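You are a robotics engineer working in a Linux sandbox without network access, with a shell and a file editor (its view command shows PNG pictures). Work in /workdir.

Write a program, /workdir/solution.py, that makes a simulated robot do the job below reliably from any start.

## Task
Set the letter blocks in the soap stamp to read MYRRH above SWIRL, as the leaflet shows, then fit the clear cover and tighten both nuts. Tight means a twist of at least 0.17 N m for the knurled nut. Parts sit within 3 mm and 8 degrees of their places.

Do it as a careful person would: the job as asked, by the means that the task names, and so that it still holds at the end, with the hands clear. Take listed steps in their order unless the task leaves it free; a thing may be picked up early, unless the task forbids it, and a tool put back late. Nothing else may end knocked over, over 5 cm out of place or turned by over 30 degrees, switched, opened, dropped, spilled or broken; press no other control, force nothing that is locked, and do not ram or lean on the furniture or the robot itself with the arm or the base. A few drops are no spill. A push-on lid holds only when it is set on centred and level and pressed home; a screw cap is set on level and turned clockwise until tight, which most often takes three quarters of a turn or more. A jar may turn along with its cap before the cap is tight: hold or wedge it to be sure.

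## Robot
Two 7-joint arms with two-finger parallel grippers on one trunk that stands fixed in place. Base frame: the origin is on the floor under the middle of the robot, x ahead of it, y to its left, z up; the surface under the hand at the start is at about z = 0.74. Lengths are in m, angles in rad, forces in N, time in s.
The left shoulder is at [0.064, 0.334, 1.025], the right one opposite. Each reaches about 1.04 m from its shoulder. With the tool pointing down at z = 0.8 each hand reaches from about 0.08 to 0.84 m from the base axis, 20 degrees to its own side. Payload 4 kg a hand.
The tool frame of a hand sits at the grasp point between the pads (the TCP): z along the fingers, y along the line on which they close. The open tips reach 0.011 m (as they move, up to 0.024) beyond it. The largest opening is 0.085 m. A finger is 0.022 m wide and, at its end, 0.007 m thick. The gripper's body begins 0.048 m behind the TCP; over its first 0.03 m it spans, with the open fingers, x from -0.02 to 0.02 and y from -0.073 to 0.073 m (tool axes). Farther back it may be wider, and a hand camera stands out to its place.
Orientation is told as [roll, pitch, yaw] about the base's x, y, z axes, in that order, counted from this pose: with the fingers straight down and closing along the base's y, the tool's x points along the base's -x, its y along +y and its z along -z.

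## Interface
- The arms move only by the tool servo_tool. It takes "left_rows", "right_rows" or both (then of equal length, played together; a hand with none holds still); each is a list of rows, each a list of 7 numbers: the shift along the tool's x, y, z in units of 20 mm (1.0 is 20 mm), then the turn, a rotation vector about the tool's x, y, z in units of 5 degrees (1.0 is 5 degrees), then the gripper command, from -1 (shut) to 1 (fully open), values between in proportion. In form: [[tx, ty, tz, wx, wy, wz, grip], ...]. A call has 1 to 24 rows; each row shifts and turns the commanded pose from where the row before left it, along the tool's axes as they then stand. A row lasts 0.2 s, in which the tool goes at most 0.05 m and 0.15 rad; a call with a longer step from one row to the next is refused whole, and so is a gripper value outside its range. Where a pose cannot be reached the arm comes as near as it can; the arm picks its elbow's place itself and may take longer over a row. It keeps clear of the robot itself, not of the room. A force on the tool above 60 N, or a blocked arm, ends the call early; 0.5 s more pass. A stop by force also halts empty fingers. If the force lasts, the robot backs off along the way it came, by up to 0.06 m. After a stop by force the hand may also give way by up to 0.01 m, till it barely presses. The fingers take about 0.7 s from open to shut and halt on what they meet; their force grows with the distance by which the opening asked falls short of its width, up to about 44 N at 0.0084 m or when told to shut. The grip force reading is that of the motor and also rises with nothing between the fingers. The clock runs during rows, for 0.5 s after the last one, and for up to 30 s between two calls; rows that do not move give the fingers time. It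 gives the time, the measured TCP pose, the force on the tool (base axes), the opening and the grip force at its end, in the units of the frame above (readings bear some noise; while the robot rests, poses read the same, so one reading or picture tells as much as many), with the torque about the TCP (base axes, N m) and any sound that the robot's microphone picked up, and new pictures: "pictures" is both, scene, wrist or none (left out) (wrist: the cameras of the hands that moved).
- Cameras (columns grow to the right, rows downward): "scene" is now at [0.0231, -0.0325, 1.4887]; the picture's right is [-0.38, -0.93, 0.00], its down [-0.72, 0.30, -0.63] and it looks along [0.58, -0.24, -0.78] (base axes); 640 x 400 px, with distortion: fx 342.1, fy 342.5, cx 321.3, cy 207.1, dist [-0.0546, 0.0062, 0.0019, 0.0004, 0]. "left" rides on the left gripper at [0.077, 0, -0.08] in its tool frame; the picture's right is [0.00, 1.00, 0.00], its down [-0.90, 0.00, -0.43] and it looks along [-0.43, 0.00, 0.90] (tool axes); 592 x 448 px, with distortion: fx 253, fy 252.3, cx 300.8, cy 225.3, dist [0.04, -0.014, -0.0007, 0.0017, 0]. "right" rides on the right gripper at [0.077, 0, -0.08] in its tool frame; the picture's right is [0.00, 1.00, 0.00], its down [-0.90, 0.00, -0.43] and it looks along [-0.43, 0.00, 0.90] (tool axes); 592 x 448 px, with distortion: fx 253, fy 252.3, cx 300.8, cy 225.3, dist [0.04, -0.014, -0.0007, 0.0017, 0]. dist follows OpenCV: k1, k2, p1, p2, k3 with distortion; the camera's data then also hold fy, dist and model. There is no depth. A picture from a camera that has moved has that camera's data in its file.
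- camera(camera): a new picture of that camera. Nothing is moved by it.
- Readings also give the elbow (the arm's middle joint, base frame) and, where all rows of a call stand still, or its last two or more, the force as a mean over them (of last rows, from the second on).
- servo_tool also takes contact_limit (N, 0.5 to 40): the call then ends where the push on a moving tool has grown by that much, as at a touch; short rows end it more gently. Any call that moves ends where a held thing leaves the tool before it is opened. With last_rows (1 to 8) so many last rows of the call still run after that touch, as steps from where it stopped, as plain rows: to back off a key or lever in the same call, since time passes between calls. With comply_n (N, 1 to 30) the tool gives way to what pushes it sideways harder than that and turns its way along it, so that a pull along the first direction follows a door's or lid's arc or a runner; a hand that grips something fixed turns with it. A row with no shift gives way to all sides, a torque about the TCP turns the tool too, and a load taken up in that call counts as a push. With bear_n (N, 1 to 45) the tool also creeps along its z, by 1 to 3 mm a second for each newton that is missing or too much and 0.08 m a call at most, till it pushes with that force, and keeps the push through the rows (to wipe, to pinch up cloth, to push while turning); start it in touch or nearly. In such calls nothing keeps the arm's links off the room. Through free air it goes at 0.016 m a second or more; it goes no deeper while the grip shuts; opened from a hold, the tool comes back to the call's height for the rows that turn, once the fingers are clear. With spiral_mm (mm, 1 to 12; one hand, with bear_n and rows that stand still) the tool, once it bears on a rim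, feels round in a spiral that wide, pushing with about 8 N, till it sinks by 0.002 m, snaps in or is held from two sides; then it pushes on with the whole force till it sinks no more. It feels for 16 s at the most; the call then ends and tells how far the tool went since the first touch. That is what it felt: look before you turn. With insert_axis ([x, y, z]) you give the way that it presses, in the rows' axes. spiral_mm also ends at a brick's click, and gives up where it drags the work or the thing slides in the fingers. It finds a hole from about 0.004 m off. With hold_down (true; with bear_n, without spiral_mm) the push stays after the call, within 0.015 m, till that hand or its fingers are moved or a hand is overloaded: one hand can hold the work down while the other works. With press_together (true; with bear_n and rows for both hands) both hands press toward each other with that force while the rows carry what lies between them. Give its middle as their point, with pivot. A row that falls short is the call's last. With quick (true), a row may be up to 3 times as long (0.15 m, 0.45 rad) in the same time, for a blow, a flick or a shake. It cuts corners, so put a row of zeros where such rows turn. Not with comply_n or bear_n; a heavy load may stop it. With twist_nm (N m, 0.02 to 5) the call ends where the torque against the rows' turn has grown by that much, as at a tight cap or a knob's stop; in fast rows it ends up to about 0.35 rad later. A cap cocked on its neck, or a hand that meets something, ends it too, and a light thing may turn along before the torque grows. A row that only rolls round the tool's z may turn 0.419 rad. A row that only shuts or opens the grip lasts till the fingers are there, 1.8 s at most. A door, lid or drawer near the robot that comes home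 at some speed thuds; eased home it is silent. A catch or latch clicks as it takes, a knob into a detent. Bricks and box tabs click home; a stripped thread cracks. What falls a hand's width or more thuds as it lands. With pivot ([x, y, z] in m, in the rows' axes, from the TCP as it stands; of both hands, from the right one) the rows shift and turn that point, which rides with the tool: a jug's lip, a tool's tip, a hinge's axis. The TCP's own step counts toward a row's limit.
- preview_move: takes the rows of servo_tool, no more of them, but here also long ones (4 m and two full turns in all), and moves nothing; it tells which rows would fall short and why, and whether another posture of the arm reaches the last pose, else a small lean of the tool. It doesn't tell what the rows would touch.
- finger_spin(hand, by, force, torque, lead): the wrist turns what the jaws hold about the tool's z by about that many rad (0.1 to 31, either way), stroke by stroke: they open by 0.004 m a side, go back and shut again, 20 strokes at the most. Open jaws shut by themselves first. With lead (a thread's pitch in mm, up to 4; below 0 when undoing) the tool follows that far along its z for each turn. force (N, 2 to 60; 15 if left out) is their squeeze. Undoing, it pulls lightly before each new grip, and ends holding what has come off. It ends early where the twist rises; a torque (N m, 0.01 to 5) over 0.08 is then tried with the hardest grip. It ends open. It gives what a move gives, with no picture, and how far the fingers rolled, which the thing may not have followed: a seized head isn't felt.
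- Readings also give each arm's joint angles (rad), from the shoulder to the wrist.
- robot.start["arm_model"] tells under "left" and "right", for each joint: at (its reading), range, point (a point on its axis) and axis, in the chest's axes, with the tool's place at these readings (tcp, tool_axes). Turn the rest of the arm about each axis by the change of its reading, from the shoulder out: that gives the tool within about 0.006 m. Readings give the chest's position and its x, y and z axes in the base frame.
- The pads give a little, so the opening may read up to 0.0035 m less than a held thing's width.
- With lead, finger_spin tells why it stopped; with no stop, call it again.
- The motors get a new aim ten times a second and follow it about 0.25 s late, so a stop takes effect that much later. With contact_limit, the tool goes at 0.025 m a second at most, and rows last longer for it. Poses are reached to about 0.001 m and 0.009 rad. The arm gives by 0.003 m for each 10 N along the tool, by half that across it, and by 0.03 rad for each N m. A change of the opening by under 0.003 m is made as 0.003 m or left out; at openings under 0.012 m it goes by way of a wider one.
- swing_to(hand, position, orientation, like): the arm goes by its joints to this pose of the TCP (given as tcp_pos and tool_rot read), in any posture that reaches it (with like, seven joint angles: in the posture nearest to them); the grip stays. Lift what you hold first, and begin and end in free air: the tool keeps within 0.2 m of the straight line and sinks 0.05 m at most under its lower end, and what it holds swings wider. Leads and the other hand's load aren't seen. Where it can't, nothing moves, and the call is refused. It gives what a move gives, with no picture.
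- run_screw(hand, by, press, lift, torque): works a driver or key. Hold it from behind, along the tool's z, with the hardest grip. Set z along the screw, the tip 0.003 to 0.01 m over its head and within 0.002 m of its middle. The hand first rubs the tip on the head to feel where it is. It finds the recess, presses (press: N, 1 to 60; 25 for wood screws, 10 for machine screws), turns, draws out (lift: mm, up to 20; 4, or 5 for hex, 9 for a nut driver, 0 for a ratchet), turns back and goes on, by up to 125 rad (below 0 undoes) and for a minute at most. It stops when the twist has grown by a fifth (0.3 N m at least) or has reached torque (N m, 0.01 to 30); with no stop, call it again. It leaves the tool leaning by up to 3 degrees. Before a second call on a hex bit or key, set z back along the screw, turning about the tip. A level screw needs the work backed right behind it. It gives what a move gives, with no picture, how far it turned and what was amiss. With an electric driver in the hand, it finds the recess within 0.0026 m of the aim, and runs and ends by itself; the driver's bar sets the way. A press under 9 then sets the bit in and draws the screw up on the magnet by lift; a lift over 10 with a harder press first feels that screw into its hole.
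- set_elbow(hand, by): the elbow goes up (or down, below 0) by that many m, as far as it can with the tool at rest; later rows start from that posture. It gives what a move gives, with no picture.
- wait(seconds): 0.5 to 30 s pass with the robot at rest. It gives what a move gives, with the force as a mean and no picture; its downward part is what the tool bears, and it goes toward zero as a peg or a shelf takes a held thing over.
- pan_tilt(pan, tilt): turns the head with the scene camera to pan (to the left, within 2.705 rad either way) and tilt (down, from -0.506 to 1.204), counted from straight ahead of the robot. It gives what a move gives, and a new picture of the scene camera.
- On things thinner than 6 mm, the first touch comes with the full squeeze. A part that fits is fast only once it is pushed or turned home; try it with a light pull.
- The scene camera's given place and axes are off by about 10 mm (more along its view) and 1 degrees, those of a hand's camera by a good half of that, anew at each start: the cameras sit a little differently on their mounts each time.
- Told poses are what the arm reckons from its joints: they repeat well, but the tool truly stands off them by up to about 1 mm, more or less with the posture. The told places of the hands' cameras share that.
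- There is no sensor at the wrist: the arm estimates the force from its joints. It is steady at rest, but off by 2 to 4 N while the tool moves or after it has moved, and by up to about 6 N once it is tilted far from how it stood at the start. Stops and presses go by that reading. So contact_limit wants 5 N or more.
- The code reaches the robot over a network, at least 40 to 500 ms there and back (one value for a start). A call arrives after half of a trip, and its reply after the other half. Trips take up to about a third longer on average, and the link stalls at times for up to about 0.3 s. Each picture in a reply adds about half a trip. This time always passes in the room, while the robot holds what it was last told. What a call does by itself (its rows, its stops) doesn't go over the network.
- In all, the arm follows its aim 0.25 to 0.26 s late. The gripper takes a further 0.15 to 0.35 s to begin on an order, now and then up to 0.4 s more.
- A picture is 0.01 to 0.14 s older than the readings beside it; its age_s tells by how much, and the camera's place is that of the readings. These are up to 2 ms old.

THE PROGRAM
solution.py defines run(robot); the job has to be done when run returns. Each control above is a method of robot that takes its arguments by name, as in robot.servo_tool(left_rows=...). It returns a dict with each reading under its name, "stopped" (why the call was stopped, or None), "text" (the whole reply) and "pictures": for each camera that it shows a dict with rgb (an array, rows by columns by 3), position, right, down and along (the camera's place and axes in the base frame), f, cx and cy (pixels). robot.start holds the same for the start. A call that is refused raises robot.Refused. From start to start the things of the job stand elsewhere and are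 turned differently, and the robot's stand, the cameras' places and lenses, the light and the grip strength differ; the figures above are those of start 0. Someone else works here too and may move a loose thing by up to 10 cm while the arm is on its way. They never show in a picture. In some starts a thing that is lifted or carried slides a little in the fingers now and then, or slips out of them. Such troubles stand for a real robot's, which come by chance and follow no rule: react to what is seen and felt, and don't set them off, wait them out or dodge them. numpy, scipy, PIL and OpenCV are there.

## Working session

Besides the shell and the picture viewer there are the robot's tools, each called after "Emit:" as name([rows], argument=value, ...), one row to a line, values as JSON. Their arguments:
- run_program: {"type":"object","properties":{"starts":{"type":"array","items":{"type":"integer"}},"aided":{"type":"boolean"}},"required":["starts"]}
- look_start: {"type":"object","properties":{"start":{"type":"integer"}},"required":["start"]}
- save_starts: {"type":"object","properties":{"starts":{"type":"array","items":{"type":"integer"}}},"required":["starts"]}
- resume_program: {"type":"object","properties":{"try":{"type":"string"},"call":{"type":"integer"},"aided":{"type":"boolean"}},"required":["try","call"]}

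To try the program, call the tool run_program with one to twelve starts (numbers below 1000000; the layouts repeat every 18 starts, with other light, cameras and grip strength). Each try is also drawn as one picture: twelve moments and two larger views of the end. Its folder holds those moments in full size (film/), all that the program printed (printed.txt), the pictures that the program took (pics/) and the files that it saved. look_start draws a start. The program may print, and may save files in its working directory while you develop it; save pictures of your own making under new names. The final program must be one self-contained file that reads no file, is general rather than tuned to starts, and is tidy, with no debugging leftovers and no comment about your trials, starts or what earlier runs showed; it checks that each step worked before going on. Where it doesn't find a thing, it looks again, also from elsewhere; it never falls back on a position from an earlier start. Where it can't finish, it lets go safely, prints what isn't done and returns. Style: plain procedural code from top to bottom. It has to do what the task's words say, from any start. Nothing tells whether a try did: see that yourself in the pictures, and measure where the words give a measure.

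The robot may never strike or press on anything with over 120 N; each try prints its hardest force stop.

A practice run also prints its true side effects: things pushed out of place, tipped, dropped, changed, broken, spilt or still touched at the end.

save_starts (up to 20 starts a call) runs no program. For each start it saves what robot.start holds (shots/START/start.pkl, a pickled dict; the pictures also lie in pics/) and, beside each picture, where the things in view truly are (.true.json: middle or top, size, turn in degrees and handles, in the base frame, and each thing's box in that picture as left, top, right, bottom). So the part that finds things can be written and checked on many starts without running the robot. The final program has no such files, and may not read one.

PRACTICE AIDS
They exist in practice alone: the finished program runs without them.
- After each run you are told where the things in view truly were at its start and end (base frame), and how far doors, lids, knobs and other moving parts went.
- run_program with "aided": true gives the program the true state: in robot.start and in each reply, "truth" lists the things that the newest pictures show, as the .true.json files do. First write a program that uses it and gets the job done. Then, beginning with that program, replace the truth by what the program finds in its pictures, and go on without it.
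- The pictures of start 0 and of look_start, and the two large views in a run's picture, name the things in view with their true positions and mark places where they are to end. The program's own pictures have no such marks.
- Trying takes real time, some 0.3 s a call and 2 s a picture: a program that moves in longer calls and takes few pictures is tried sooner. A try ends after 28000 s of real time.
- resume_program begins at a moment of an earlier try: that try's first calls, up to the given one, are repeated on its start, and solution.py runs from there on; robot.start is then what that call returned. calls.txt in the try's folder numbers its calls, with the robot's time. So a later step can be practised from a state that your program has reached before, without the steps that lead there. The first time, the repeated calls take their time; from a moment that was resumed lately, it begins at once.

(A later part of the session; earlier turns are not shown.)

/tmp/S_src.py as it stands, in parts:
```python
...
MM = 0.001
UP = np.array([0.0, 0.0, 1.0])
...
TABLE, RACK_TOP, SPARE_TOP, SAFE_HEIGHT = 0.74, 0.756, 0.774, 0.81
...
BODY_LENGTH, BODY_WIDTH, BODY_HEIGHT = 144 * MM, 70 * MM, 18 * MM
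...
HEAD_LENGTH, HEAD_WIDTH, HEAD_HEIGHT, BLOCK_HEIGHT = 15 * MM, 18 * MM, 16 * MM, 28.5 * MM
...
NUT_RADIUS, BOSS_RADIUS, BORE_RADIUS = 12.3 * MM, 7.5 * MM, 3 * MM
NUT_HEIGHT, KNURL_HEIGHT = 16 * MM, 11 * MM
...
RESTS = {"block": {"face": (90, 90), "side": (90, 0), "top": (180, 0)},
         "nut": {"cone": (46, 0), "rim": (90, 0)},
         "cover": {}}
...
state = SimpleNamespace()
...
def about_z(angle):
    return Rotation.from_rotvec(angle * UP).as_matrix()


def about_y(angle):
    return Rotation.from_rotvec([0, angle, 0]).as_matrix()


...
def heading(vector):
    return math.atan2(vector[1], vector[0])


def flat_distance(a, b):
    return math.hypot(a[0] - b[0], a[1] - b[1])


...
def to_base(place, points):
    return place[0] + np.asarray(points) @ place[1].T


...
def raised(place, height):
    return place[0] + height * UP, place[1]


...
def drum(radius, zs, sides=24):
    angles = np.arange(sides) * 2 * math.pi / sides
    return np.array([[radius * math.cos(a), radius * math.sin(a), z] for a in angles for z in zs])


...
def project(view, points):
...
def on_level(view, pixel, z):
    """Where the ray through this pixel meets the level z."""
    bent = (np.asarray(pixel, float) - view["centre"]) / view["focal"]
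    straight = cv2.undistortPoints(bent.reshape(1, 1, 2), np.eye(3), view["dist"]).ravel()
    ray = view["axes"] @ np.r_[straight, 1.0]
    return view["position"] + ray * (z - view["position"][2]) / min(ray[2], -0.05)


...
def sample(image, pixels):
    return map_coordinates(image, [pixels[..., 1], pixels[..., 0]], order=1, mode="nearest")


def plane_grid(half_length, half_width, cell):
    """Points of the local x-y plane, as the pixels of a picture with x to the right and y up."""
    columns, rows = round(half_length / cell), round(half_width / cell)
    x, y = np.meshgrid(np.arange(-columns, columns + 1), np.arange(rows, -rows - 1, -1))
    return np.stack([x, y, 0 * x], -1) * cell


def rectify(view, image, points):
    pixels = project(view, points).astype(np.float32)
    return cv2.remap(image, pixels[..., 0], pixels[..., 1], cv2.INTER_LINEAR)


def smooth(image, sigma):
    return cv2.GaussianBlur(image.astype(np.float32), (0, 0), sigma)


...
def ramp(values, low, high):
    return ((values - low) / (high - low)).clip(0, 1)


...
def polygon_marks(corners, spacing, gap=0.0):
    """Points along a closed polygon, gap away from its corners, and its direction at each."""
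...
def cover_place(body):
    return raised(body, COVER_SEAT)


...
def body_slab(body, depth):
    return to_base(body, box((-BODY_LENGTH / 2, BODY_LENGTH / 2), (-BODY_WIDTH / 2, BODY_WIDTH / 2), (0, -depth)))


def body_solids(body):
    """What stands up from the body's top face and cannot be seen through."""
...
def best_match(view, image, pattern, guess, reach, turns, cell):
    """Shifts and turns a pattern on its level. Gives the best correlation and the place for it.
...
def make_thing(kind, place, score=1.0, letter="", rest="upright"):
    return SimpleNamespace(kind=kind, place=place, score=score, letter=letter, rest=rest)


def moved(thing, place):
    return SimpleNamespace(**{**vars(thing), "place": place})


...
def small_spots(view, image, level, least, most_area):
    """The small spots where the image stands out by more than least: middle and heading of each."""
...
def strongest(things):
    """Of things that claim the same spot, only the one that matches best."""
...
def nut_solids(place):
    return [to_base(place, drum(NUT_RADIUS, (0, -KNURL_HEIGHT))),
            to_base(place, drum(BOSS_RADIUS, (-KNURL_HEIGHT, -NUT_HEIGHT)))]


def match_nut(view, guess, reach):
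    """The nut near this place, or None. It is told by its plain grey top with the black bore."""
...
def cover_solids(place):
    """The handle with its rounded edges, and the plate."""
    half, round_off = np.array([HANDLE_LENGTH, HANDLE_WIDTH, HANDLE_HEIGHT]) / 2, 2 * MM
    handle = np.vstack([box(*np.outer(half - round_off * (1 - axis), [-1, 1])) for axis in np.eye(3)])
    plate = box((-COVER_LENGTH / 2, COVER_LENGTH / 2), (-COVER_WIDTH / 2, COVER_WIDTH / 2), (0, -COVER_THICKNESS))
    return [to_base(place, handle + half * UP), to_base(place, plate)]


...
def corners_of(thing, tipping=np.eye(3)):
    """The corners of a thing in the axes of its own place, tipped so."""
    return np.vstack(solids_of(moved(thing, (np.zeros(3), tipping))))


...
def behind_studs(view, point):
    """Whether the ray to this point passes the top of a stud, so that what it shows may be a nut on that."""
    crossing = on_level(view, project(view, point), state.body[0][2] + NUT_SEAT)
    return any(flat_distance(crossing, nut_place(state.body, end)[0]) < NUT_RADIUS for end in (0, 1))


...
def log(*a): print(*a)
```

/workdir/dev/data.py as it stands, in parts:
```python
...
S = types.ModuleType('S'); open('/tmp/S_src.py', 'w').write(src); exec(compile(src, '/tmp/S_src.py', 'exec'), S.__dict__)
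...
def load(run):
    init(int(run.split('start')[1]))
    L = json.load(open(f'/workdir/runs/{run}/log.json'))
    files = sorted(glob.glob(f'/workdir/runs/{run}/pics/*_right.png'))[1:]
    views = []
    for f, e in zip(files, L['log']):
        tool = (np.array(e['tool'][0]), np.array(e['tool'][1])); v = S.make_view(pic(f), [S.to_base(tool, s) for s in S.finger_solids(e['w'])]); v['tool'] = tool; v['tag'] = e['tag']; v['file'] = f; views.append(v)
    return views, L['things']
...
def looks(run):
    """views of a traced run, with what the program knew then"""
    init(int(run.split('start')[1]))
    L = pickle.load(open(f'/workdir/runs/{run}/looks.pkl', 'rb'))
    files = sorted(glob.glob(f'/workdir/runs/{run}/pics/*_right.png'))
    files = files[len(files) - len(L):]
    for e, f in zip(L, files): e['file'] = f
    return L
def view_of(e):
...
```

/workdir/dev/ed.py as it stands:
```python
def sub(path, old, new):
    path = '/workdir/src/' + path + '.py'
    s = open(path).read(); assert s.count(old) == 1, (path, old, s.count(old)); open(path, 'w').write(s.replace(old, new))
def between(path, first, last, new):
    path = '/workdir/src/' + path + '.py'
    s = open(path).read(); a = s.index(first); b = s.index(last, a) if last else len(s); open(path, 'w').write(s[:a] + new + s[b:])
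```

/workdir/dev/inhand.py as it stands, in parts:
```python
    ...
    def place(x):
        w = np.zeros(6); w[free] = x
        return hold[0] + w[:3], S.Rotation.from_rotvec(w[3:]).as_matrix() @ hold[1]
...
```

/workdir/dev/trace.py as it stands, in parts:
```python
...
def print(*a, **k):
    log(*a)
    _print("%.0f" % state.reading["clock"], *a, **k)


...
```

View /tmp/v.png

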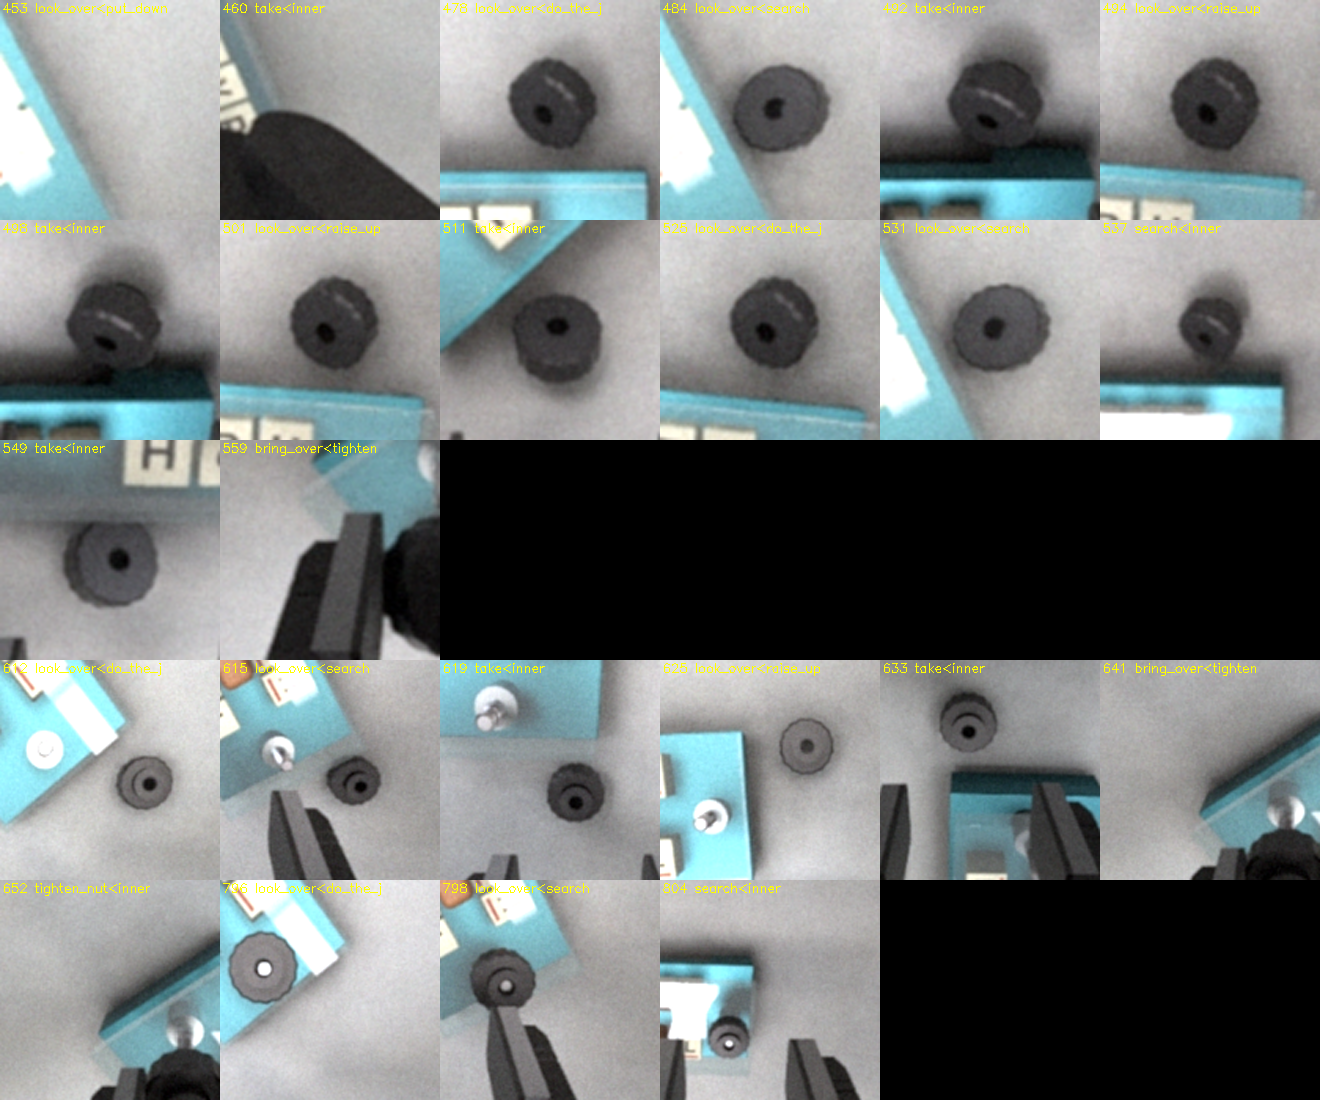

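```bash
cd /workdir/dev && python3 - <<'EOF'
from ed import sub, between
sub('p1', '''"nut": {"cone": (46, 0), "rim": (90, 0)},''', '''"nut": {"cone": (46, 0), "rim": (90, 0), "top": (180, 0)},''')
between('p4', 'def match_nut(view, guess, reach):', 'def cover_solids(place):', '''def outline_share(view, darkness, solids):
    """How much of the outline of these solids shows as an edge that is darker on its inside."""
    hull = cv2.convexHull(project(view, np.vstack(solids)).astype(np.float32))[:, 0]
    points, directions = polygon_marks(cv2.approxPolyDP(hull, 0.3, True)[:, 0], 1.5)
    outward = 1.2 * directions[:, ::-1] * [1, -1]
    return ramp(sample(darkness, points - outward) - sample(darkness, points + outward), 0.05, 0.4).mean()


def nut_around(view, bore, rest, yaw):
    """The nut that rests so and has the nearer end of its bore in line with this point."""
    nut = on_the_table(make_thing("nut", (bore, about_z(yaw)), rest=rest))
    ends = to_base(own_place(nut), [0 * UP, -NUT_HEIGHT * UP])
    end = min(ends, key=lambda end: np.linalg.norm(end - view["position"]))
    return moved(nut, (nut.place[0] + on_level(view, project(view, bore), end[2]) - end, nut.place[1]))


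def read_nut(view, darkness, bore):
    """The nut with its bore at this point, or None. Where its outline lies round the bore tells how it rests."""
    ring = rectify(view, view["rgb"], bore + drum(6 * MM, (0,))[None])[0]
    if np.median(ring) > 0.7 or np.ptp(ring.mean(0)) > 0.25 * ring.mean():
        return None
    nuts = [nut_around(view, bore, rest, yaw) for rest in ("upright", *RESTS["nut"])
            for yaw in np.radians(range(0, 360, 10 if rest in ("cone", "rim") else 360))]
    for nut in nuts:
        nut.score = outline_share(view, darkness, solids_of(nut))
    best = max(nuts, key=lambda nut: nut.score)
    rival = max(nut.score for nut in nuts if nut.rest != best.rest)
    log("nut", bore.round(3), best.rest, round(best.score, 2), round(rival, 2))
    return best if best.score > max(0.55, rival + 0.08) else None


def find_nuts(view):
    darkness = -np.log(view["rgb"].mean(2) + 0.15)
    round_hole = smooth(np.linalg.norm(plane_grid(5.5 * MM, 5.5 * MM, 0.25 * MM), axis=2) > BORE_RADIUS, 3)
    nuts = []
    for spot, _ in small_spots(view, darkness, TABLE + NUT_HEIGHT, 0.25, 80 * MM ** 2):
        score, (bore, _) = best_match(view, -darkness, lambda _: round_hole, (spot, np.eye(3)), 2 * MM, [0], 0.25 * MM)
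        nuts.append(read_nut(view, darkness, bore) if score > 0.6 else None)
    return strongest([nut for nut in nuts if nut])


''')
between('p4', 'def solids_of(thing):', 'def corners_of(', '''def own_place(thing):
    """The place of a thing's top. The place that is kept of a fallen part is level, amid its head or knurl."""
    if thing.rest == "upright":
        return thing.place
    lean, turn = np.radians(RESTS[thing.kind][thing.rest])
    axes = thing.place[1] @ about_y(lean) @ about_z(turn)
    return thing.place[0] + (HEAD_HEIGHT if thing.kind == "block" else KNURL_HEIGHT) / 2 * axes[:, 2], axes


def solids_of(thing):
    """Convex pieces that make up a thing."""
    if thing.kind == "body":
        return ([body_slab(thing.place, BODY_HEIGHT)] + body_solids(thing.place)
                + (cover_solids(cover_place(thing.place))[1:] if state.covered else []))
    return {"nut": nut_solids, "cover": cover_solids}.get(thing.kind, block_solids)(own_place(thing))


def on_the_table(thing):
    return moved(thing, raised(thing.place, TABLE - np.vstack(solids_of(thing))[:, 2].min()))


''')
sub('p4', '''            guess = make_thing(kind, None, rest=rest)
            guess.place = np.r_[point[:2], TABLE - corners_of(guess)[:, 2].min()], axes
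''', '''            guess = on_the_table(make_thing(kind, (point, axes), rest=rest))
''')
EOF
cat > t25.py <<'EOF'
"""nut reader on the looks of a run"""
from data import *
np.set_printoptions(suppress=True, linewidth=200)
run, t0, t1 = sys.argv[1], float(sys.argv[2]), float(sys.argv[3])
for e in looks(run):
    if t0 <= e['clock'] <= t1 and not e['load']:
        v = view_of(e); t = time.time(); print('--', round(e['clock']), e['who'])
        for n in S.find_nuts(v): print('    =>', n.rest, n.place[0].round(4), round(np.degrees(S.heading(n.place[1][:, 0]))), 'tan %.2f' % (S.flat_distance(n.place[0], v['position']) / (v['position'][2] - 0.756)), '%.2f s' % (time.time() - t))
EOF
python3 t25.py 032_start17 450 640
```

```text
-- 453 look_over<put_down
nut [ 0.357 -0.141  0.756] cone 0.5 0.37
nut [ 0.464 -0.438  0.756] upright 0.86 0.47
    => upright [ 0.4639 -0.438   0.756 ] 0 tan 1.03 0.15 s
-- 460 take<inner
nut [ 0.358 -0.138  0.756] upright 0.89 0.33
    => upright [ 0.3577 -0.1382  0.756 ] 0 tan 0.47 0.06 s
-- 478 look_over<do_the_job
nut [ 0.465 -0.438  0.756] upright 0.91 0.41
nut [ 0.438 -0.302  0.756] cone 0.85 0.35
    => upright [ 0.4646 -0.4385  0.756 ] 0 tan 0.59 0.15 s
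    => cone [ 0.4407 -0.3042  0.7527] 140 tan 0.15 0.15 s
-- 484 look_over<search
nut [ 0.437 -0.301  0.756] cone 0.8 0.39
nut [ 0.464 -0.438  0.756] upright 0.89 0.49
    => upright [ 0.4639 -0.4382  0.756 ] 0 tan 1.03 0.16 s
    => cone [ 0.4399 -0.3038  0.7527] 140 tan 0.38 0.16 s
-- 492 take<inner
nut [ 0.465 -0.438  0.756] upright 0.76 0.41
nut [ 0.438 -0.301  0.756] cone 0.57 0.3
    => upright [ 0.4649 -0.4379  0.756 ] 0 tan 0.96 0.14 s
    => cone [ 0.4412 -0.3033  0.7527] 150 tan 0.44 0.14 s
-- 494 look_over<raise_up
nut [ 0.464 -0.438  0.756] upright 0.85 0.5
nut [ 0.437 -0.302  0.756] cone 0.9 0.46
    => cone [ 0.4405 -0.3044  0.7527] 140 tan 0.03 0.14 s
    => upright [ 0.4643 -0.4383  0.756 ] 0 tan 0.75 0.14 s
-- 498 take<inner
nut [ 0.465 -0.438  0.756] upright 0.73 0.43
nut [ 0.437 -0.301  0.756] cone 0.57 0.32
    => upright [ 0.4648 -0.438   0.756 ] 0 tan 0.96 0.13 s
    => cone [ 0.441  -0.3032  0.7527] 150 tan 0.45 0.14 s
-- 501 look_over<raise_up
nut [ 0.464 -0.438  0.756] upright 0.86 0.52
nut [ 0.437 -0.301  0.756] cone 0.91 0.49
    => cone [ 0.4405 -0.304   0.7527] 140 tan 0.03 0.15 s
    => upright [ 0.4642 -0.4381  0.756 ] 0 tan 0.74 0.15 s
-- 511 take<inner
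nut [ 0.437 -0.301  0.756] cone 0.79 0.43
    => cone [ 0.4404 -0.3034  0.7527] 140 tan 0.07 0.10 s
-- 525 look_over<do_the_job
nut [ 0.464 -0.438  0.756] upright 0.87 0.51
nut [ 0.438 -0.301  0.756] cone 0.91 0.48
    => cone [ 0.4406 -0.3039  0.7527] 140 tan 0.04 0.14 s
    => upright [ 0.4643 -0.4381  0.756 ] 0 tan 0.75 0.14 s
-- 531 look_over<search
nut [ 0.437 -0.301  0.756] cone 0.74 0.36
nut [ 0.464 -0.438  0.756] upright 0.87 0.51
    => upright [ 0.4639 -0.4382  0.756 ] 0 tan 1.03 0.15 s
    => cone [ 0.4398 -0.3039  0.7527] 140 tan 0.38 0.15 s
-- 537 search<inner
nut [ 0.465 -0.438  0.756] upright 0.98 0.46
    => upright [ 0.4648 -0.4376  0.756 ] 0 tan 0.54 0.13 s
-- 549 take<inner
nut [ 0.437 -0.301  0.756] cone 0.68 0.3
nut [ 0.464 -0.439  0.756] upright 0.84 0.42
    => upright [ 0.4639 -0.4386  0.756 ] 0 tan 1.10 0.16 s
    => cone [ 0.44   -0.3037  0.7527] 140 tan 0.49 0.16 s
-- 612 look_over<do_the_job
nut [ 0.41  -0.361  0.756] top 0.97 0.58
nut [ 0.465 -0.439  0.756] upright 0.86 0.53
    => top [ 0.4096 -0.3614  0.7455] 0 tan 0.27 0.17 s
    => upright [ 0.4646 -0.4386  0.756 ] 0 tan 0.78 0.17 s
-- 615 look_over<search
nut [ 0.409 -0.361  0.756] top 0.89 0.67
nut [ 0.464 -0.438  0.756] upright 0.87 0.46
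    => top [ 0.4092 -0.3612  0.7455] 0 tan 0.54 0.17 s
    => upright [ 0.464  -0.4384  0.756 ] 0 tan 1.04 0.17 s
-- 619 take<inner
nut [ 0.409 -0.361  0.756] top 0.96 0.51
    => top [ 0.4094 -0.3608  0.7455] 0 tan 0.46 0.10 s
-- 625 look_over<raise_up
nut [ 0.465 -0.439  0.756] upright 0.84 0.42
nut [ 0.41  -0.362  0.756] upright 0.68 0.61
    => upright [ 0.4648 -0.439   0.756 ] 0 tan 0.56 0.14 s
-- 633 take<inner
nut [ 0.464 -0.44   0.756] upright 0.77 0.26
nut [ 0.412 -0.377  0.756] rim 0.54 0.17
nut [ 0.409 -0.362  0.756] top 0.83 0.44
    => top [ 0.4094 -0.3619  0.7455] 0 tan 0.46 0.18 s
    => upright [ 0.4645 -0.4395  0.756 ] 0 tan 0.35 0.18 s
```

```bash
cd /workdir/dev && cat > t26.py <<'EOF'
"""nut reader statistics over runs"""
from data import *
np.set_printoptions(suppress=True, linewidth=200)
rows = []
def grab(*a):
    if a[0] == 'nut': cur.append(a[1:])
S.log = grab
for run in sys.argv[1:]:
    L = looks(run); err = [e['errors'] for e in L if np.any(e['errors'])][0]; first = [e for e in L if e['things']][0]
    known = [t.place[0] for e in L for t in e['things'] if t.kind == 'nut']
    for i, e in enumerate(L):
        if e['load']: continue
        if not np.any(e['errors']): e.update(errors=err, body=first['body'], leaflets=first['leaflets'])
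        v = view_of(e); cur = []; S.find_nuts(v)
        for bore, rest, best, rival in cur:
            ring, mid = (S.rectify(v, v['rgb'], bore + S.drum(r, (0,))[None])[0] for r in (6e-3, 1e-3))
            rows.append(dict(run=run, i=i, clock=e['clock'], who=e['who'], bore=bore, rest=rest, best=best, rival=rival, known=min(S.flat_distance(bore, k) for k in known) < 0.006,
                             stud=S.behind_studs(v, bore), tan=S.flat_distance(bore, v['position']) / (v['position'][2] - 0.756), ratio=mid.mean() / np.median(ring), ring=np.median(ring)))
pickle.dump(rows, open('/tmp/rows_%s.pkl' % sys.argv[1], 'wb'))
EOF
(python3 t26.py $(cd ../runs; ls -d 027_start* 032_start8 032_start9) & python3 t26.py $(cd ../runs; ls -d 032_start1[0-6]); wait); cat > t27.py <<'EOF'
import pickle, glob, numpy as np
R = [r for f in glob.glob('/tmp/rows_*.pkl') for r in pickle.load(open(f, 'rb')) if not r['stud']]
K = [r for r in R if r['known']]; U = [r for r in R if not r['known']]
print(len(K), len(U))
for k in ('best', 'ratio', 'ring'): print(k, np.percentile([r[k] for r in K], [0, 1, 5, 25, 50, 75, 95, 100]).round(2))
f = lambda r: print('  ', r['run'], r['i'], round(r['clock']), r['who'][:22], r['bore'], r['rest'], r['best'], r['rival'], 'tan %.2f ratio %.2f ring %.2f' % (r['tan'], r['ratio'], r['ring']))
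print('known, weak'); [f(r) for r in K if r['rest'] != 'upright' or r['best'] < max(0.65, r['rival'] + 0.2)]
print('unknown'); [f(r) for r in U if r['best'] > 0.45]
EOF
python3 t27.py
```

```text
298 527
best [0.41 0.49 0.63 0.79 0.88 0.95 1.   1.  ]
ratio [0.01 0.01 0.02 0.04 0.08 0.14 0.41 0.63]
ring [0.24 0.28 0.33 0.39 0.47 0.56 0.68 0.7 ]
known, weak
   027_start2 1 16 get_to_know_the_table< [ 0.492 -0.333  0.756] upright 0.74 0.63 tan 0.10 ratio 0.45 ring 0.64
   027_start3 8 37 get_to_know_the_table< [ 0.796 -0.586  0.756] upright 0.79 0.67 tan 0.08 ratio 0.41 ring 0.42
   027_start4 5 27 get_to_know_the_table< [ 0.635 -0.055  0.756] upright 0.71 0.59 tan 0.11 ratio 0.48 ring 0.65
   027_start4 70 817 look_over<put_down [ 0.485 -0.56   0.756] upright 0.57 0.26 tan 0.03 ratio 0.56 ring 0.67
   027_start5 41 379 look_over<put_down [ 0.451 -0.551  0.756] upright 0.64 0.31 tan 0.46 ratio 0.03 ring 0.40
   027_start6 10 49 views_of_body<get_to_k [ 0.435 -0.28   0.756] upright 0.86 0.67 tan 1.07 ratio 0.12 ring 0.40
   027_start6 11 54 views_of_body<get_to_k [ 0.435 -0.28   0.756] upright 0.62 0.39 tan 0.43 ratio 0.08 ring 0.47
   027_start6 11 54 views_of_body<get_to_k [ 0.39  -0.299  0.756] upright 0.64 0.51 tan 0.67 ratio 0.02 ring 0.40
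   027_start6 23 180 take<inner [ 0.437 -0.281  0.756] upright 0.7 0.59 tan 1.09 ratio 0.08 ring 0.66
   027_start6 51 432 look_over<raise_up [ 0.435 -0.282  0.756] upright 0.42 0.24 tan 0.04 ratio 0.53 ring 0.70
   027_start6 51 432 look_over<raise_up [ 0.39  -0.301  0.756] upright 0.86 0.72 tan 0.25 ratio 0.29 ring 0.53
   027_start6 52 437 take<inner [ 0.435 -0.281  0.756] upright 0.49 0.35 tan 0.47 ratio 0.04 ring 0.69
   032_start9 14 87 take<inner [ 0.588 -0.221  0.756] upright 0.65 0.46 tan 0.74 ratio 0.01 ring 0.54
   032_start10 0 15 get_to_know_the_table< [ 0.476 -0.056  0.756] upright 0.82 0.75 tan 0.19 ratio 0.43 ring 0.62
   032_start10 6 35 get_to_know_the_table< [ 0.847 -0.097  0.756] upright 0.97 0.87 tan 0.34 ratio 0.25 ring 0.47
   032_start10 13 77 views_of_body<get_to_k [ 0.846 -0.099  0.756] upright 0.57 0.53 tan 1.04 ratio 0.12 ring 0.37
   032_start10 27 252 take<inner [ 0.478 -0.056  0.756] upright 0.71 0.54 tan 0.93 ratio 0.05 ring 0.50
   032_start10 45 444 take<inner [ 0.847 -0.097  0.756] upright 0.82 0.72 tan 0.26 ratio 0.33 ring 0.45
   032_start10 53 531 fit_cover<inner [ 0.846 -0.098  0.756] upright 0.63 0.51 tan 0.89 ratio 0.16 ring 0.43
   032_start10 61 866 take<inner [ 0.847 -0.097  0.756] upright 0.64 0.4 tan 0.09 ratio 0.26 ring 0.49
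   032_start11 24 194 take<inner [ 0.786 -0.171  0.756] upright 0.64 0.42 tan 0.84 ratio 0.11 ring 0.42
   032_start11 53 499 fit_cover<inner [ 0.785 -0.171  0.756] cone 0.41 0.39 tan 0.92 ratio 0.27 ring 0.42
   032_start12 3 24 get_to_know_the_table< [ 0.712 -0.447  0.756] upright 0.73 0.58 tan 0.60 ratio 0.07 ring 0.55
   032_start12 4 26 get_to_know_the_table< [ 0.69  -0.117  0.756] upright 0.79 0.62 tan 0.81 ratio 0.05 ring 0.49
   032_start12 7 34 get_to_know_the_table< [ 0.692 -0.117  0.756] upright 0.88 0.71 tan 0.83 ratio 0.06 ring 0.64
   032_start12 48 448 take<inner [ 0.691 -0.116  0.756] upright 0.58 0.57 tan 0.71 ratio 0.02 ring 0.58
   032_start13 4 25 get_to_know_the_table< [ 0.693 -0.369  0.756] upright 0.81 0.77 tan 0.30 ratio 0.27 ring 0.45
   032_start13 10 48 views_of_body<get_to_k [ 0.421 -0.06   0.756] upright 0.69 0.54 tan 0.98 ratio 0.03 ring 0.59
   032_start13 15 115 look_over<put_down [ 0.421 -0.06   0.756] upright 0.76 0.57 tan 1.08 ratio 0.03 ring 0.54
   032_start13 21 168 set_block<inner [ 0.421 -0.06   0.756] upright 0.66 0.52 tan 0.82 ratio 0.05 ring 0.53
   032_start13 29 256 look_over<put_down [ 0.421 -0.06   0.756] upright 0.77 0.59 tan 1.08 ratio 0.03 ring 0.53
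   032_start13 38 343 set_block<inner [ 0.421 -0.06   0.756] upright 0.56 0.53 tan 0.62 ratio 0.05 ring 0.56
   032_start13 43 390 look_over<do_the_job [ 0.691 -0.37   0.756] top 0.58 0.55 tan 1.14 ratio 0.05 ring 0.47
   032_start13 51 463 look_over<fit_cover [ 0.42  -0.06   0.756] upright 0.73 0.54 tan 0.89 ratio 0.06 ring 0.50
   032_start13 54 487 fit_cover<inner [ 0.42  -0.06   0.756] upright 0.58 0.49 tan 0.63 ratio 0.05 ring 0.55
   032_start14 51 438 take<inner [ 0.784 -0.383  0.756] upright 0.53 0.34 tan 0.36 ratio 0.22 ring 0.40
   032_start15 2 20 get_to_know_the_table< [ 0.432 -0.541  0.756] upright 0.59 0.34 tan 0.37 ratio 0.11 ring 0.63
   032_start15 13 69 views_of_body<get_to_k [ 0.432 -0.178  0.756] upright 0.7 0.57 tan 0.99 ratio 0.03 ring 0.66
   032_start15 20 142 take<inner [ 0.432 -0.178  0.756] upright 0.73 0.56 tan 0.79 ratio 0.03 ring 0.58
   032_start15 25 159 search<inner [ 0.432 -0.541  0.756] upright 0.64 0.38 tan 0.37 ratio 0.11 ring 0.62
   032_start15 35 232 take<inner [ 0.432 -0.178  0.756] upright 0.48 0.34 tan 0.59 ratio 0.06 ring 0.58
   032_start15 50 370 take<inner [ 0.431 -0.541  0.756] upright 0.63 0.28 tan 0.29 ratio 0.14 ring 0.61
   032_start15 57 424 look_over<fit_cover [ 0.432 -0.178  0.756] upright 0.71 0.58 tan 1.06 ratio 0.03 ring 0.70
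   032_start16 3 23 get_to_know_the_table< [ 0.685 -0.607  0.756] upright 0.93 0.79 tan 0.14 ratio 0.56 ring 0.46
   032_start16 18 112 take<inner [ 0.682 -0.606  0.756] upright 0.63 0.46 tan 0.92 ratio 0.15 ring 0.24
unknown
   027_start2 20 148 take<inner [ 0.477 -0.33   0.756] rim 0.66 0.19 tan 0.62 ratio 0.58 ring 0.40
   027_start3 16 115 set_block<inner [ 0.499 -0.329  0.756] rim 0.46 0.27 tan 0.52 ratio 0.21 ring 0.49
   027_start3 53 493 take<inner [ 0.41  -0.105  0.756] rim 0.61 0.17 tan 0.39 ratio 0.49 ring 0.45
   027_start6 31 258 set_block<inner [ 0.516 -0.24   0.756] rim 0.51 0.31 tan 0.52 ratio 0.31 ring 0.45
   027_start6 34 280 set_block<inner [ 0.52  -0.256  0.756] rim 0.49 0.29 tan 0.52 ratio 0.21 ring 0.49
   027_start6 56 708 look_over<put_down [ 0.388 -0.286  0.756] rim 0.68 0.21 tan 0.55 ratio 0.51 ring 0.42
   032_start11 6 31 get_to_know_the_table< [ 0.782 -0.154  0.756] rim 0.72 0.22 tan 0.43 ratio 0.55 ring 0.48
   032_start11 27 218 take<inner [ 0.535 -0.405  0.756] rim 0.56 0.19 tan 0.56 ratio 0.59 ring 0.39/workdir/dev/t26.py:18: RuntimeWarning: divide by zero encountered in scalar divide
  stud=S.behind_studs(v, bore), tan=S.flat_distance(bore, v['position']) / (v['position'][2] - 0.756), ratio=mid.mean() / np.median(ring), ring=np.median(ring)))
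/workdir/dev/t26.py:18: RuntimeWarning: divide by zero encountered in scalar divide
  stud=S.behind_studs(v, bore), tan=S.flat_distance(bore, v['position']) / (v['position'][2] - 0.756), ratio=mid.mean() / np.median(ring), ring=np.median(ring)))
```

```bash
cd /workdir/dev && cat > t28.py <<'EOF'
from data import *
S.log = lambda *a: None
cases = [('027_start6', 52, .435, -.281), ('027_start6', 51, .435, -.282), ('032_start15', 50, .431, -.541), ('032_start14', 51, .784, -.383), ('032_start15', 35, .432, -.178), ('032_start12', 48, .691, -.116),
         ('032_start13', 38, .421, -.06), ('032_start13', 43, .691, -.37), ('027_start5', 41, .451, -.551), ('032_start10', 61, .847, -.097), ('027_start4', 70, .485, -.56), ('032_start11', 53, .785, -.171)]
ims = []
for run, i, x, y in cases:
    e = looks(run)[i]; v = view_of(e); p = np.array([x, y, 0.756]); d = -np.log(v['rgb'].mean(2) + 0.15)
    hole = S.smooth(np.linalg.norm(S.plane_grid(5.5e-3, 5.5e-3, 0.25e-3), axis=2) > S.BORE_RADIUS, 3)
    _, (bore, _) = S.best_match(v, -d, lambda _: hole, (p, np.eye(3)), 2e-3, [0], 0.25e-3)
    c = S.project(v, bore).astype(int); h = 30; k = 3.5
    im = np.pad((v['rgb'] * 200).clip(0, 255).astype(np.uint8), ((h, h), (h, h), (0, 0)))[c[1]:c[1] + 2 * h, c[0]:c[0] + 2 * h]
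    im = cv2.resize(im, None, fx=k, fy=k, interpolation=cv2.INTER_CUBIC)
    hull = cv2.convexHull(S.project(v, np.vstack(S.nut_solids((bore, np.eye(3))))).astype(np.float32))[:, 0]
    for q in (hull - c + h + 0.5) * k - 0.5: cv2.circle(im, tuple(np.round(q).astype(int)), 1, (255, 255, 0))
    ims.append(im)
Image.fromarray(np.vstack([np.hstack(ims[i:i + 6]) for i in range(0, len(ims), 6)])).save('/tmp/v.png')
EOF
python3 t28.py
```

```text
(no output)
```

View /tmp/v.png

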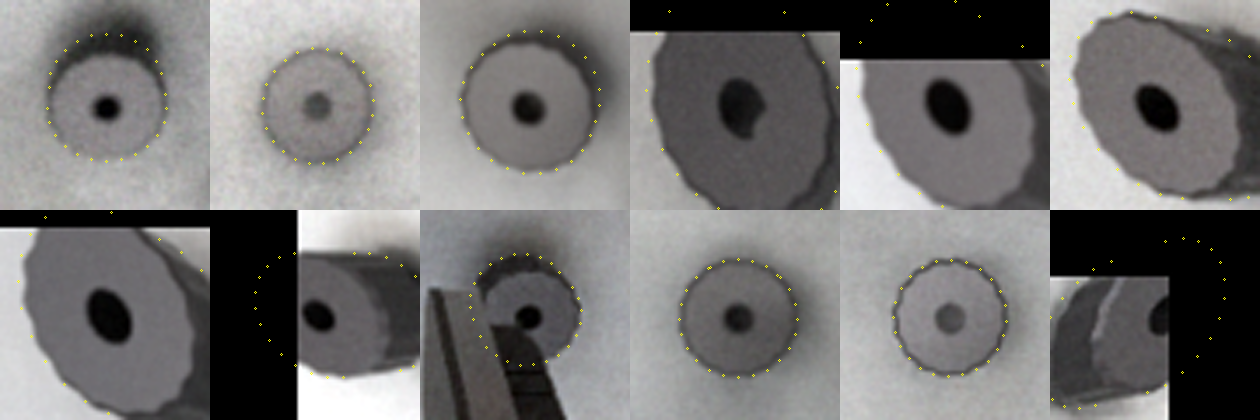

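```bash
cd /workdir; wc -l src/*.py; cat src/p4.py
```

```text
  334 src/p1.py
  249 src/p2.py
  177 src/p3.py
  223 src/p4.py
  178 src/p5.py
  412 src/p6.py
  271 src/p7.py
 1844 total
# ---------------------------------------------------------------- finding blocks, nuts and the cover

def make_thing(kind, place, score=1.0, letter="", rest="upright"):
    return SimpleNamespace(kind=kind, place=place, score=score, letter=letter, rest=rest)


def moved(thing, place):
    return SimpleNamespace(**{**vars(thing), "place": place})


@functools.lru_cache(maxsize=None)
def face_drawing(letters, blur):
    """A block's top with the mean of these letters over the red bar, blurred by tenths of a millimetre."""
    face = np.ones((161, 131, 3), np.float32)
    for letter in letters:
        ink = np.zeros(face.shape[:2], np.uint8)
        stroke = np.array(STROKES[letter]) * [10, -10] + [65, 80]
        cv2.polylines(ink, [np.round(stroke).astype(np.int32)], False, 1, 15)
        face -= 0.72 * ink[..., None] / len(letters)
    face[139:156, 13:118] = [0.67, 0.25, 0.23]
    return cv2.GaussianBlur(face, (0, 0), blur, borderType=cv2.BORDER_REPLICATE)[::5, ::5].copy()


def match_face(view, guess, letters, reach, turns):
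    blur = round(0.9 * np.linalg.norm(guess[0] - view["position"]) / view["focal"][0] / (0.1 * MM))
    return best_match(view, view["rgb"], lambda _: face_drawing(letters, blur), guess, reach,
                      np.radians(turns), 0.5 * MM)


def read_block(view, guess):
    """The upright block near this place, or None."""
    score, place = match_face(view, guess, "".join(STROKES), 2.5 * MM, range(-12, 13, 6))
    if score < 0.45:
        return None
    letter = max(STROKES, key=lambda letter: match_face(view, place, letter, 1.5 * MM, (-4, 0, 4))[0])
    score, place = match_face(view, place, letter, 1.5 * MM, range(-8, 9, 2))
    return make_thing("block", place, score, letter) if score > 0.82 else None


def small_spots(view, image, level, least, most_area):
    """The small spots where the image stands out by more than least: middle and heading of each."""
    image = cv2.morphologyEx(smooth(image, 0.8), cv2.MORPH_TOPHAT, np.ones((17, 17), np.uint8))
    mask = image > np.maximum(least, 0.55 * cv2.dilate(image, np.ones((5, 5), np.uint8)))
    _, labels, stats, middles = cv2.connectedComponentsWithStats((mask & (hidden_mask(view) == 0)).astype(np.uint8))
    spots = []
    for label in range(1, len(stats)):
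        point = on_level(view, middles[label], level)
        pixel_size = (point - view["position"]) @ view["axes"][:, 2] / view["focal"][0]
        if stats[label, 4] >= 5 and stats[label, 4] * pixel_size ** 2 < most_area and in_range(view, point):
            along = np.linalg.eigh(np.cov(np.nonzero(labels == label)[::-1]))[1][:, 1]
            spots.append((point, heading(on_level(view, middles[label] + along, level) - point)))
    return spots


def in_range(view, point):
    """Whether the camera is near enough and steep enough over this point to tell what stands there."""
    height = view["position"][2] - point[2]
    return flat_distance(point, view["position"]) < min(1.15 * height, 0.22) and not behind_leaflet(view, point)


def find_upright_blocks(view):
    red, green, _ = cv2.split(view["rgb"])
    redness = (red - green).clip(0) / cv2.dilate(smooth(green, 1), np.ones((7, 7), np.uint8)).clip(0.5)
    blocks = []
    for bar, yaw in small_spots(view, redness, TABLE + BLOCK_HEIGHT, 0.09, 70 * MM ** 2):
        for axes in (about_z(yaw), about_z(yaw + math.pi)):
            blocks.append(read_block(view, (bar + BAR_OFFSET * axes[:, 1], axes)))
    return strongest([block for block in blocks if block])


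def strongest(things):
    """Of things that claim the same spot, only the one that matches best."""
    kept = []
    for thing in sorted(things, key=lambda thing: -thing.score):
        if all(flat_distance(thing.place[0], other.place[0]) > 12 * MM for other in kept):
            kept.append(thing)
    return kept


def nut_solids(place):
    return [to_base(place, drum(NUT_RADIUS, (0, -KNURL_HEIGHT))),
            to_base(place, drum(BOSS_RADIUS, (-KNURL_HEIGHT, -NUT_HEIGHT)))]


def outline_share(view, darkness, solids):
    """How much of the outline of these solids shows as an edge that is darker on its inside."""
    hull = cv2.convexHull(project(view, np.vstack(solids)).astype(np.float32))[:, 0]
    points, directions = polygon_marks(cv2.approxPolyDP(hull, 0.3, True)[:, 0], 1.5)
    outward = 1.2 * directions[:, ::-1] * [1, -1]
    return ramp(sample(darkness, points - outward) - sample(darkness, points + outward), 0.05, 0.4).mean()


def nut_around(view, bore, rest, yaw):
    """The nut that rests so and has the nearer end of its bore in line with this point."""
    nut = on_the_table(make_thing("nut", (bore, about_z(yaw)), rest=rest))
    ends = to_base(own_place(nut), [0 * UP, -NUT_HEIGHT * UP])
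    end = min(ends, key=lambda end: np.linalg.norm(end - view["position"]))
    return moved(nut, (nut.place[0] + on_level(view, project(view, bore), end[2]) - end, nut.place[1]))


def read_nut(view, darkness, bore):
    """The nut with its bore at this point, or None. Where its outline lies round the bore tells how it rests."""
    ring = rectify(view, view["rgb"], bore + drum(6 * MM, (0,))[None])[0]
    if np.median(ring) > 0.7 or np.ptp(ring.mean(0)) > 0.25 * ring.mean():
        return None
    nuts = [nut_around(view, bore, rest, yaw) for rest in ("upright", *RESTS["nut"])
            for yaw in np.radians(range(0, 360, 10 if rest in ("cone", "rim") else 360))]
    for nut in nuts:
        nut.score = outline_share(view, darkness, solids_of(nut))
    best = max(nuts, key=lambda nut: nut.score)
    rival = max(nut.score for nut in nuts if nut.rest != best.rest)
    log("nut", bore.round(3), best.rest, round(best.score, 2), round(rival, 2))
    return best if best.score > max(0.55, rival + 0.08) else None


def find_nuts(view):
    darkness = -np.log(view["rgb"].mean(2) + 0.15)
    round_hole = smooth(np.linalg.norm(plane_grid(5.5 * MM, 5.5 * MM, 0.25 * MM), axis=2) > BORE_RADIUS, 3)
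    nuts = []
    for spot, _ in small_spots(view, darkness, TABLE + NUT_HEIGHT, 0.25, 80 * MM ** 2):
        score, (bore, _) = best_match(view, -darkness, lambda _: round_hole, (spot, np.eye(3)), 2 * MM, [0], 0.25 * MM)
        nuts.append(read_nut(view, darkness, bore) if score > 0.6 else None)
    return strongest([nut for nut in nuts if nut])


def cover_solids(place):
    """The handle with its rounded edges, and the plate."""
    half, round_off = np.array([HANDLE_LENGTH, HANDLE_WIDTH, HANDLE_HEIGHT]) / 2, 2 * MM
    handle = np.vstack([box(*np.outer(half - round_off * (1 - axis), [-1, 1])) for axis in np.eye(3)])
    plate = box((-COVER_LENGTH / 2, COVER_LENGTH / 2), (-COVER_WIDTH / 2, COVER_WIDTH / 2), (0, -COVER_THICKNESS))
    return [to_base(place, handle + half * UP), to_base(place, plate)]


def fit_plate(view, guess):
    """Refines the cover's place on the faint outline of its plate; None if that does not show."""
    tint, hidden = smooth(tealness(view), 0.8), hidden_mask(view, cover_solids(guess)[:1])
    points, directions = polygon_marks(rectangle(COVER_LENGTH, COVER_WIDTH), 3 * MM, 3 * MM)
    facing = ((to_local(guess, view["position"]) - points) * np.cross(directions, UP)).sum(1) > 0
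    marks = points - COVER_THICKNESS * facing[:, None] * UP, directions
    cover = guess
    for reach in (10, 6, 3, 2):
        edges, visible = find_edges(view, tint, cover, marks, reach, hidden, 0.008)
        if len(edges[0]) < 30:
            return None
        x, y, yaw = solve(lambda v: np.r_[edge_errors(view, level_place(v[0], v[1], guess[0][2], v[2]), edges),
                                          (v[:2] - guess[0][:2]) / MM],
                          np.r_[cover[0][:2], heading(cover[1][:, 0])])
        cover = level_place(x, y, guess[0][2], yaw)
    return cover if (np.abs(edge_errors(view, cover, edges)) < 1).sum() > 0.4 * visible else None


def match_handle(view, guess, reach, turns):
    """How well the cover's wooden handle shows near this place of the cover, and where."""
    for cell, reach, turns in ((1.5 * MM, reach, turns), (0.5 * MM, 3 * MM, range(-9, 10, 3))):
        score, guess = best_match(view, materials(view)["wood"], lambda place: silhouette(
            view, place, [(cover_solids(place)[0], 1)], 0.045, 0.036, cell), guess, reach, np.radians(turns), cell)
    return score, guess


def find_covers(view):
    covers = []
    for patch in patches(view, "wood", TABLE + COVER_THICKNESS + HANDLE_HEIGHT / 2, 3e-4, 2e-3):
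        if in_range(view, patch[0]):
            score, place = match_handle(view, raised(patch, -HANDLE_HEIGHT / 2), 6 * MM, range(0, 180, 10))
            covers.append(make_thing("cover", score > 0.8 and fit_plate(view, place), score))
    return [cover for cover in covers if cover.place]


def own_place(thing):
    """The place of a thing's top. The place that is kept of a fallen part is level, amid its head or knurl."""
    if thing.rest == "upright":
        return thing.place
    lean, turn = np.radians(RESTS[thing.kind][thing.rest])
    axes = thing.place[1] @ about_y(lean) @ about_z(turn)
    return thing.place[0] + (HEAD_HEIGHT if thing.kind == "block" else KNURL_HEIGHT) / 2 * axes[:, 2], axes


def solids_of(thing):
    """Convex pieces that make up a thing."""
    if thing.kind == "body":
        return ([body_slab(thing.place, BODY_HEIGHT)] + body_solids(thing.place)
                + (cover_solids(cover_place(thing.place))[1:] if state.covered else []))
    return {"nut": nut_solids, "cover": cover_solids}.get(thing.kind, block_solids)(own_place(thing))


def on_the_table(thing):
    return moved(thing, raised(thing.place, TABLE - np.vstack(solids_of(thing))[:, 2].min()))


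def corners_of(thing, tipping=np.eye(3)):
    """The corners of a thing in the axes of its own place, tipped so."""
    return np.vstack(solids_of(moved(thing, (np.zeros(3), tipping))))


def match_outline(view, thing, reach, turns):
    """The thing where, near its place, its outline best fits what looks like its material."""
    place = thing.place
    for cell, reach, turns in ((1.5 * MM, reach, turns), (0.5 * MM, 2 * MM, range(-12, 13, 3))):
        score, place = best_match(view, materials(view)[MATERIAL[thing.kind]], lambda place: silhouette(
            view, place, [(solid, 1) for solid in solids_of(moved(thing, place))], 0.03, 0.024, cell),
            place, reach, np.radians(turns), cell)
    return make_thing(thing.kind, place, score, rest=thing.rest)


def find_fallen(view, kind, known):
    """The parts of a kind in sight that have fallen over on the table, apart from the known solids."""
    found = []
    for point, axes in patches(view, MATERIAL[kind], TABLE + 10 * MM, 1.5e-4, 1.3e-3, known):
        matches = []
        for rest in RESTS[kind] if in_sight(view, point) else ():
            guess = on_the_table(make_thing(kind, (point, axes), rest=rest))
            matches.append(match_outline(view, guess, 9 * MM, range(0, 360, 15)))
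        found += [match for match in strongest(matches)[:1] if match.score > 0.7]
    return found


def in_sight(view, point):
    """Whether a block or nut at this point of the table would show in this view."""
    foot = np.r_[point[:2], TABLE]
    return (in_range(view, foot + 1.3 * BLOCK_HEIGHT * UP) and flat_distance(foot, view["position"]) < 0.19
            and fully_seen(view, [foot + drum(17 * MM, (0, BLOCK_HEIGHT), 8)]))
```

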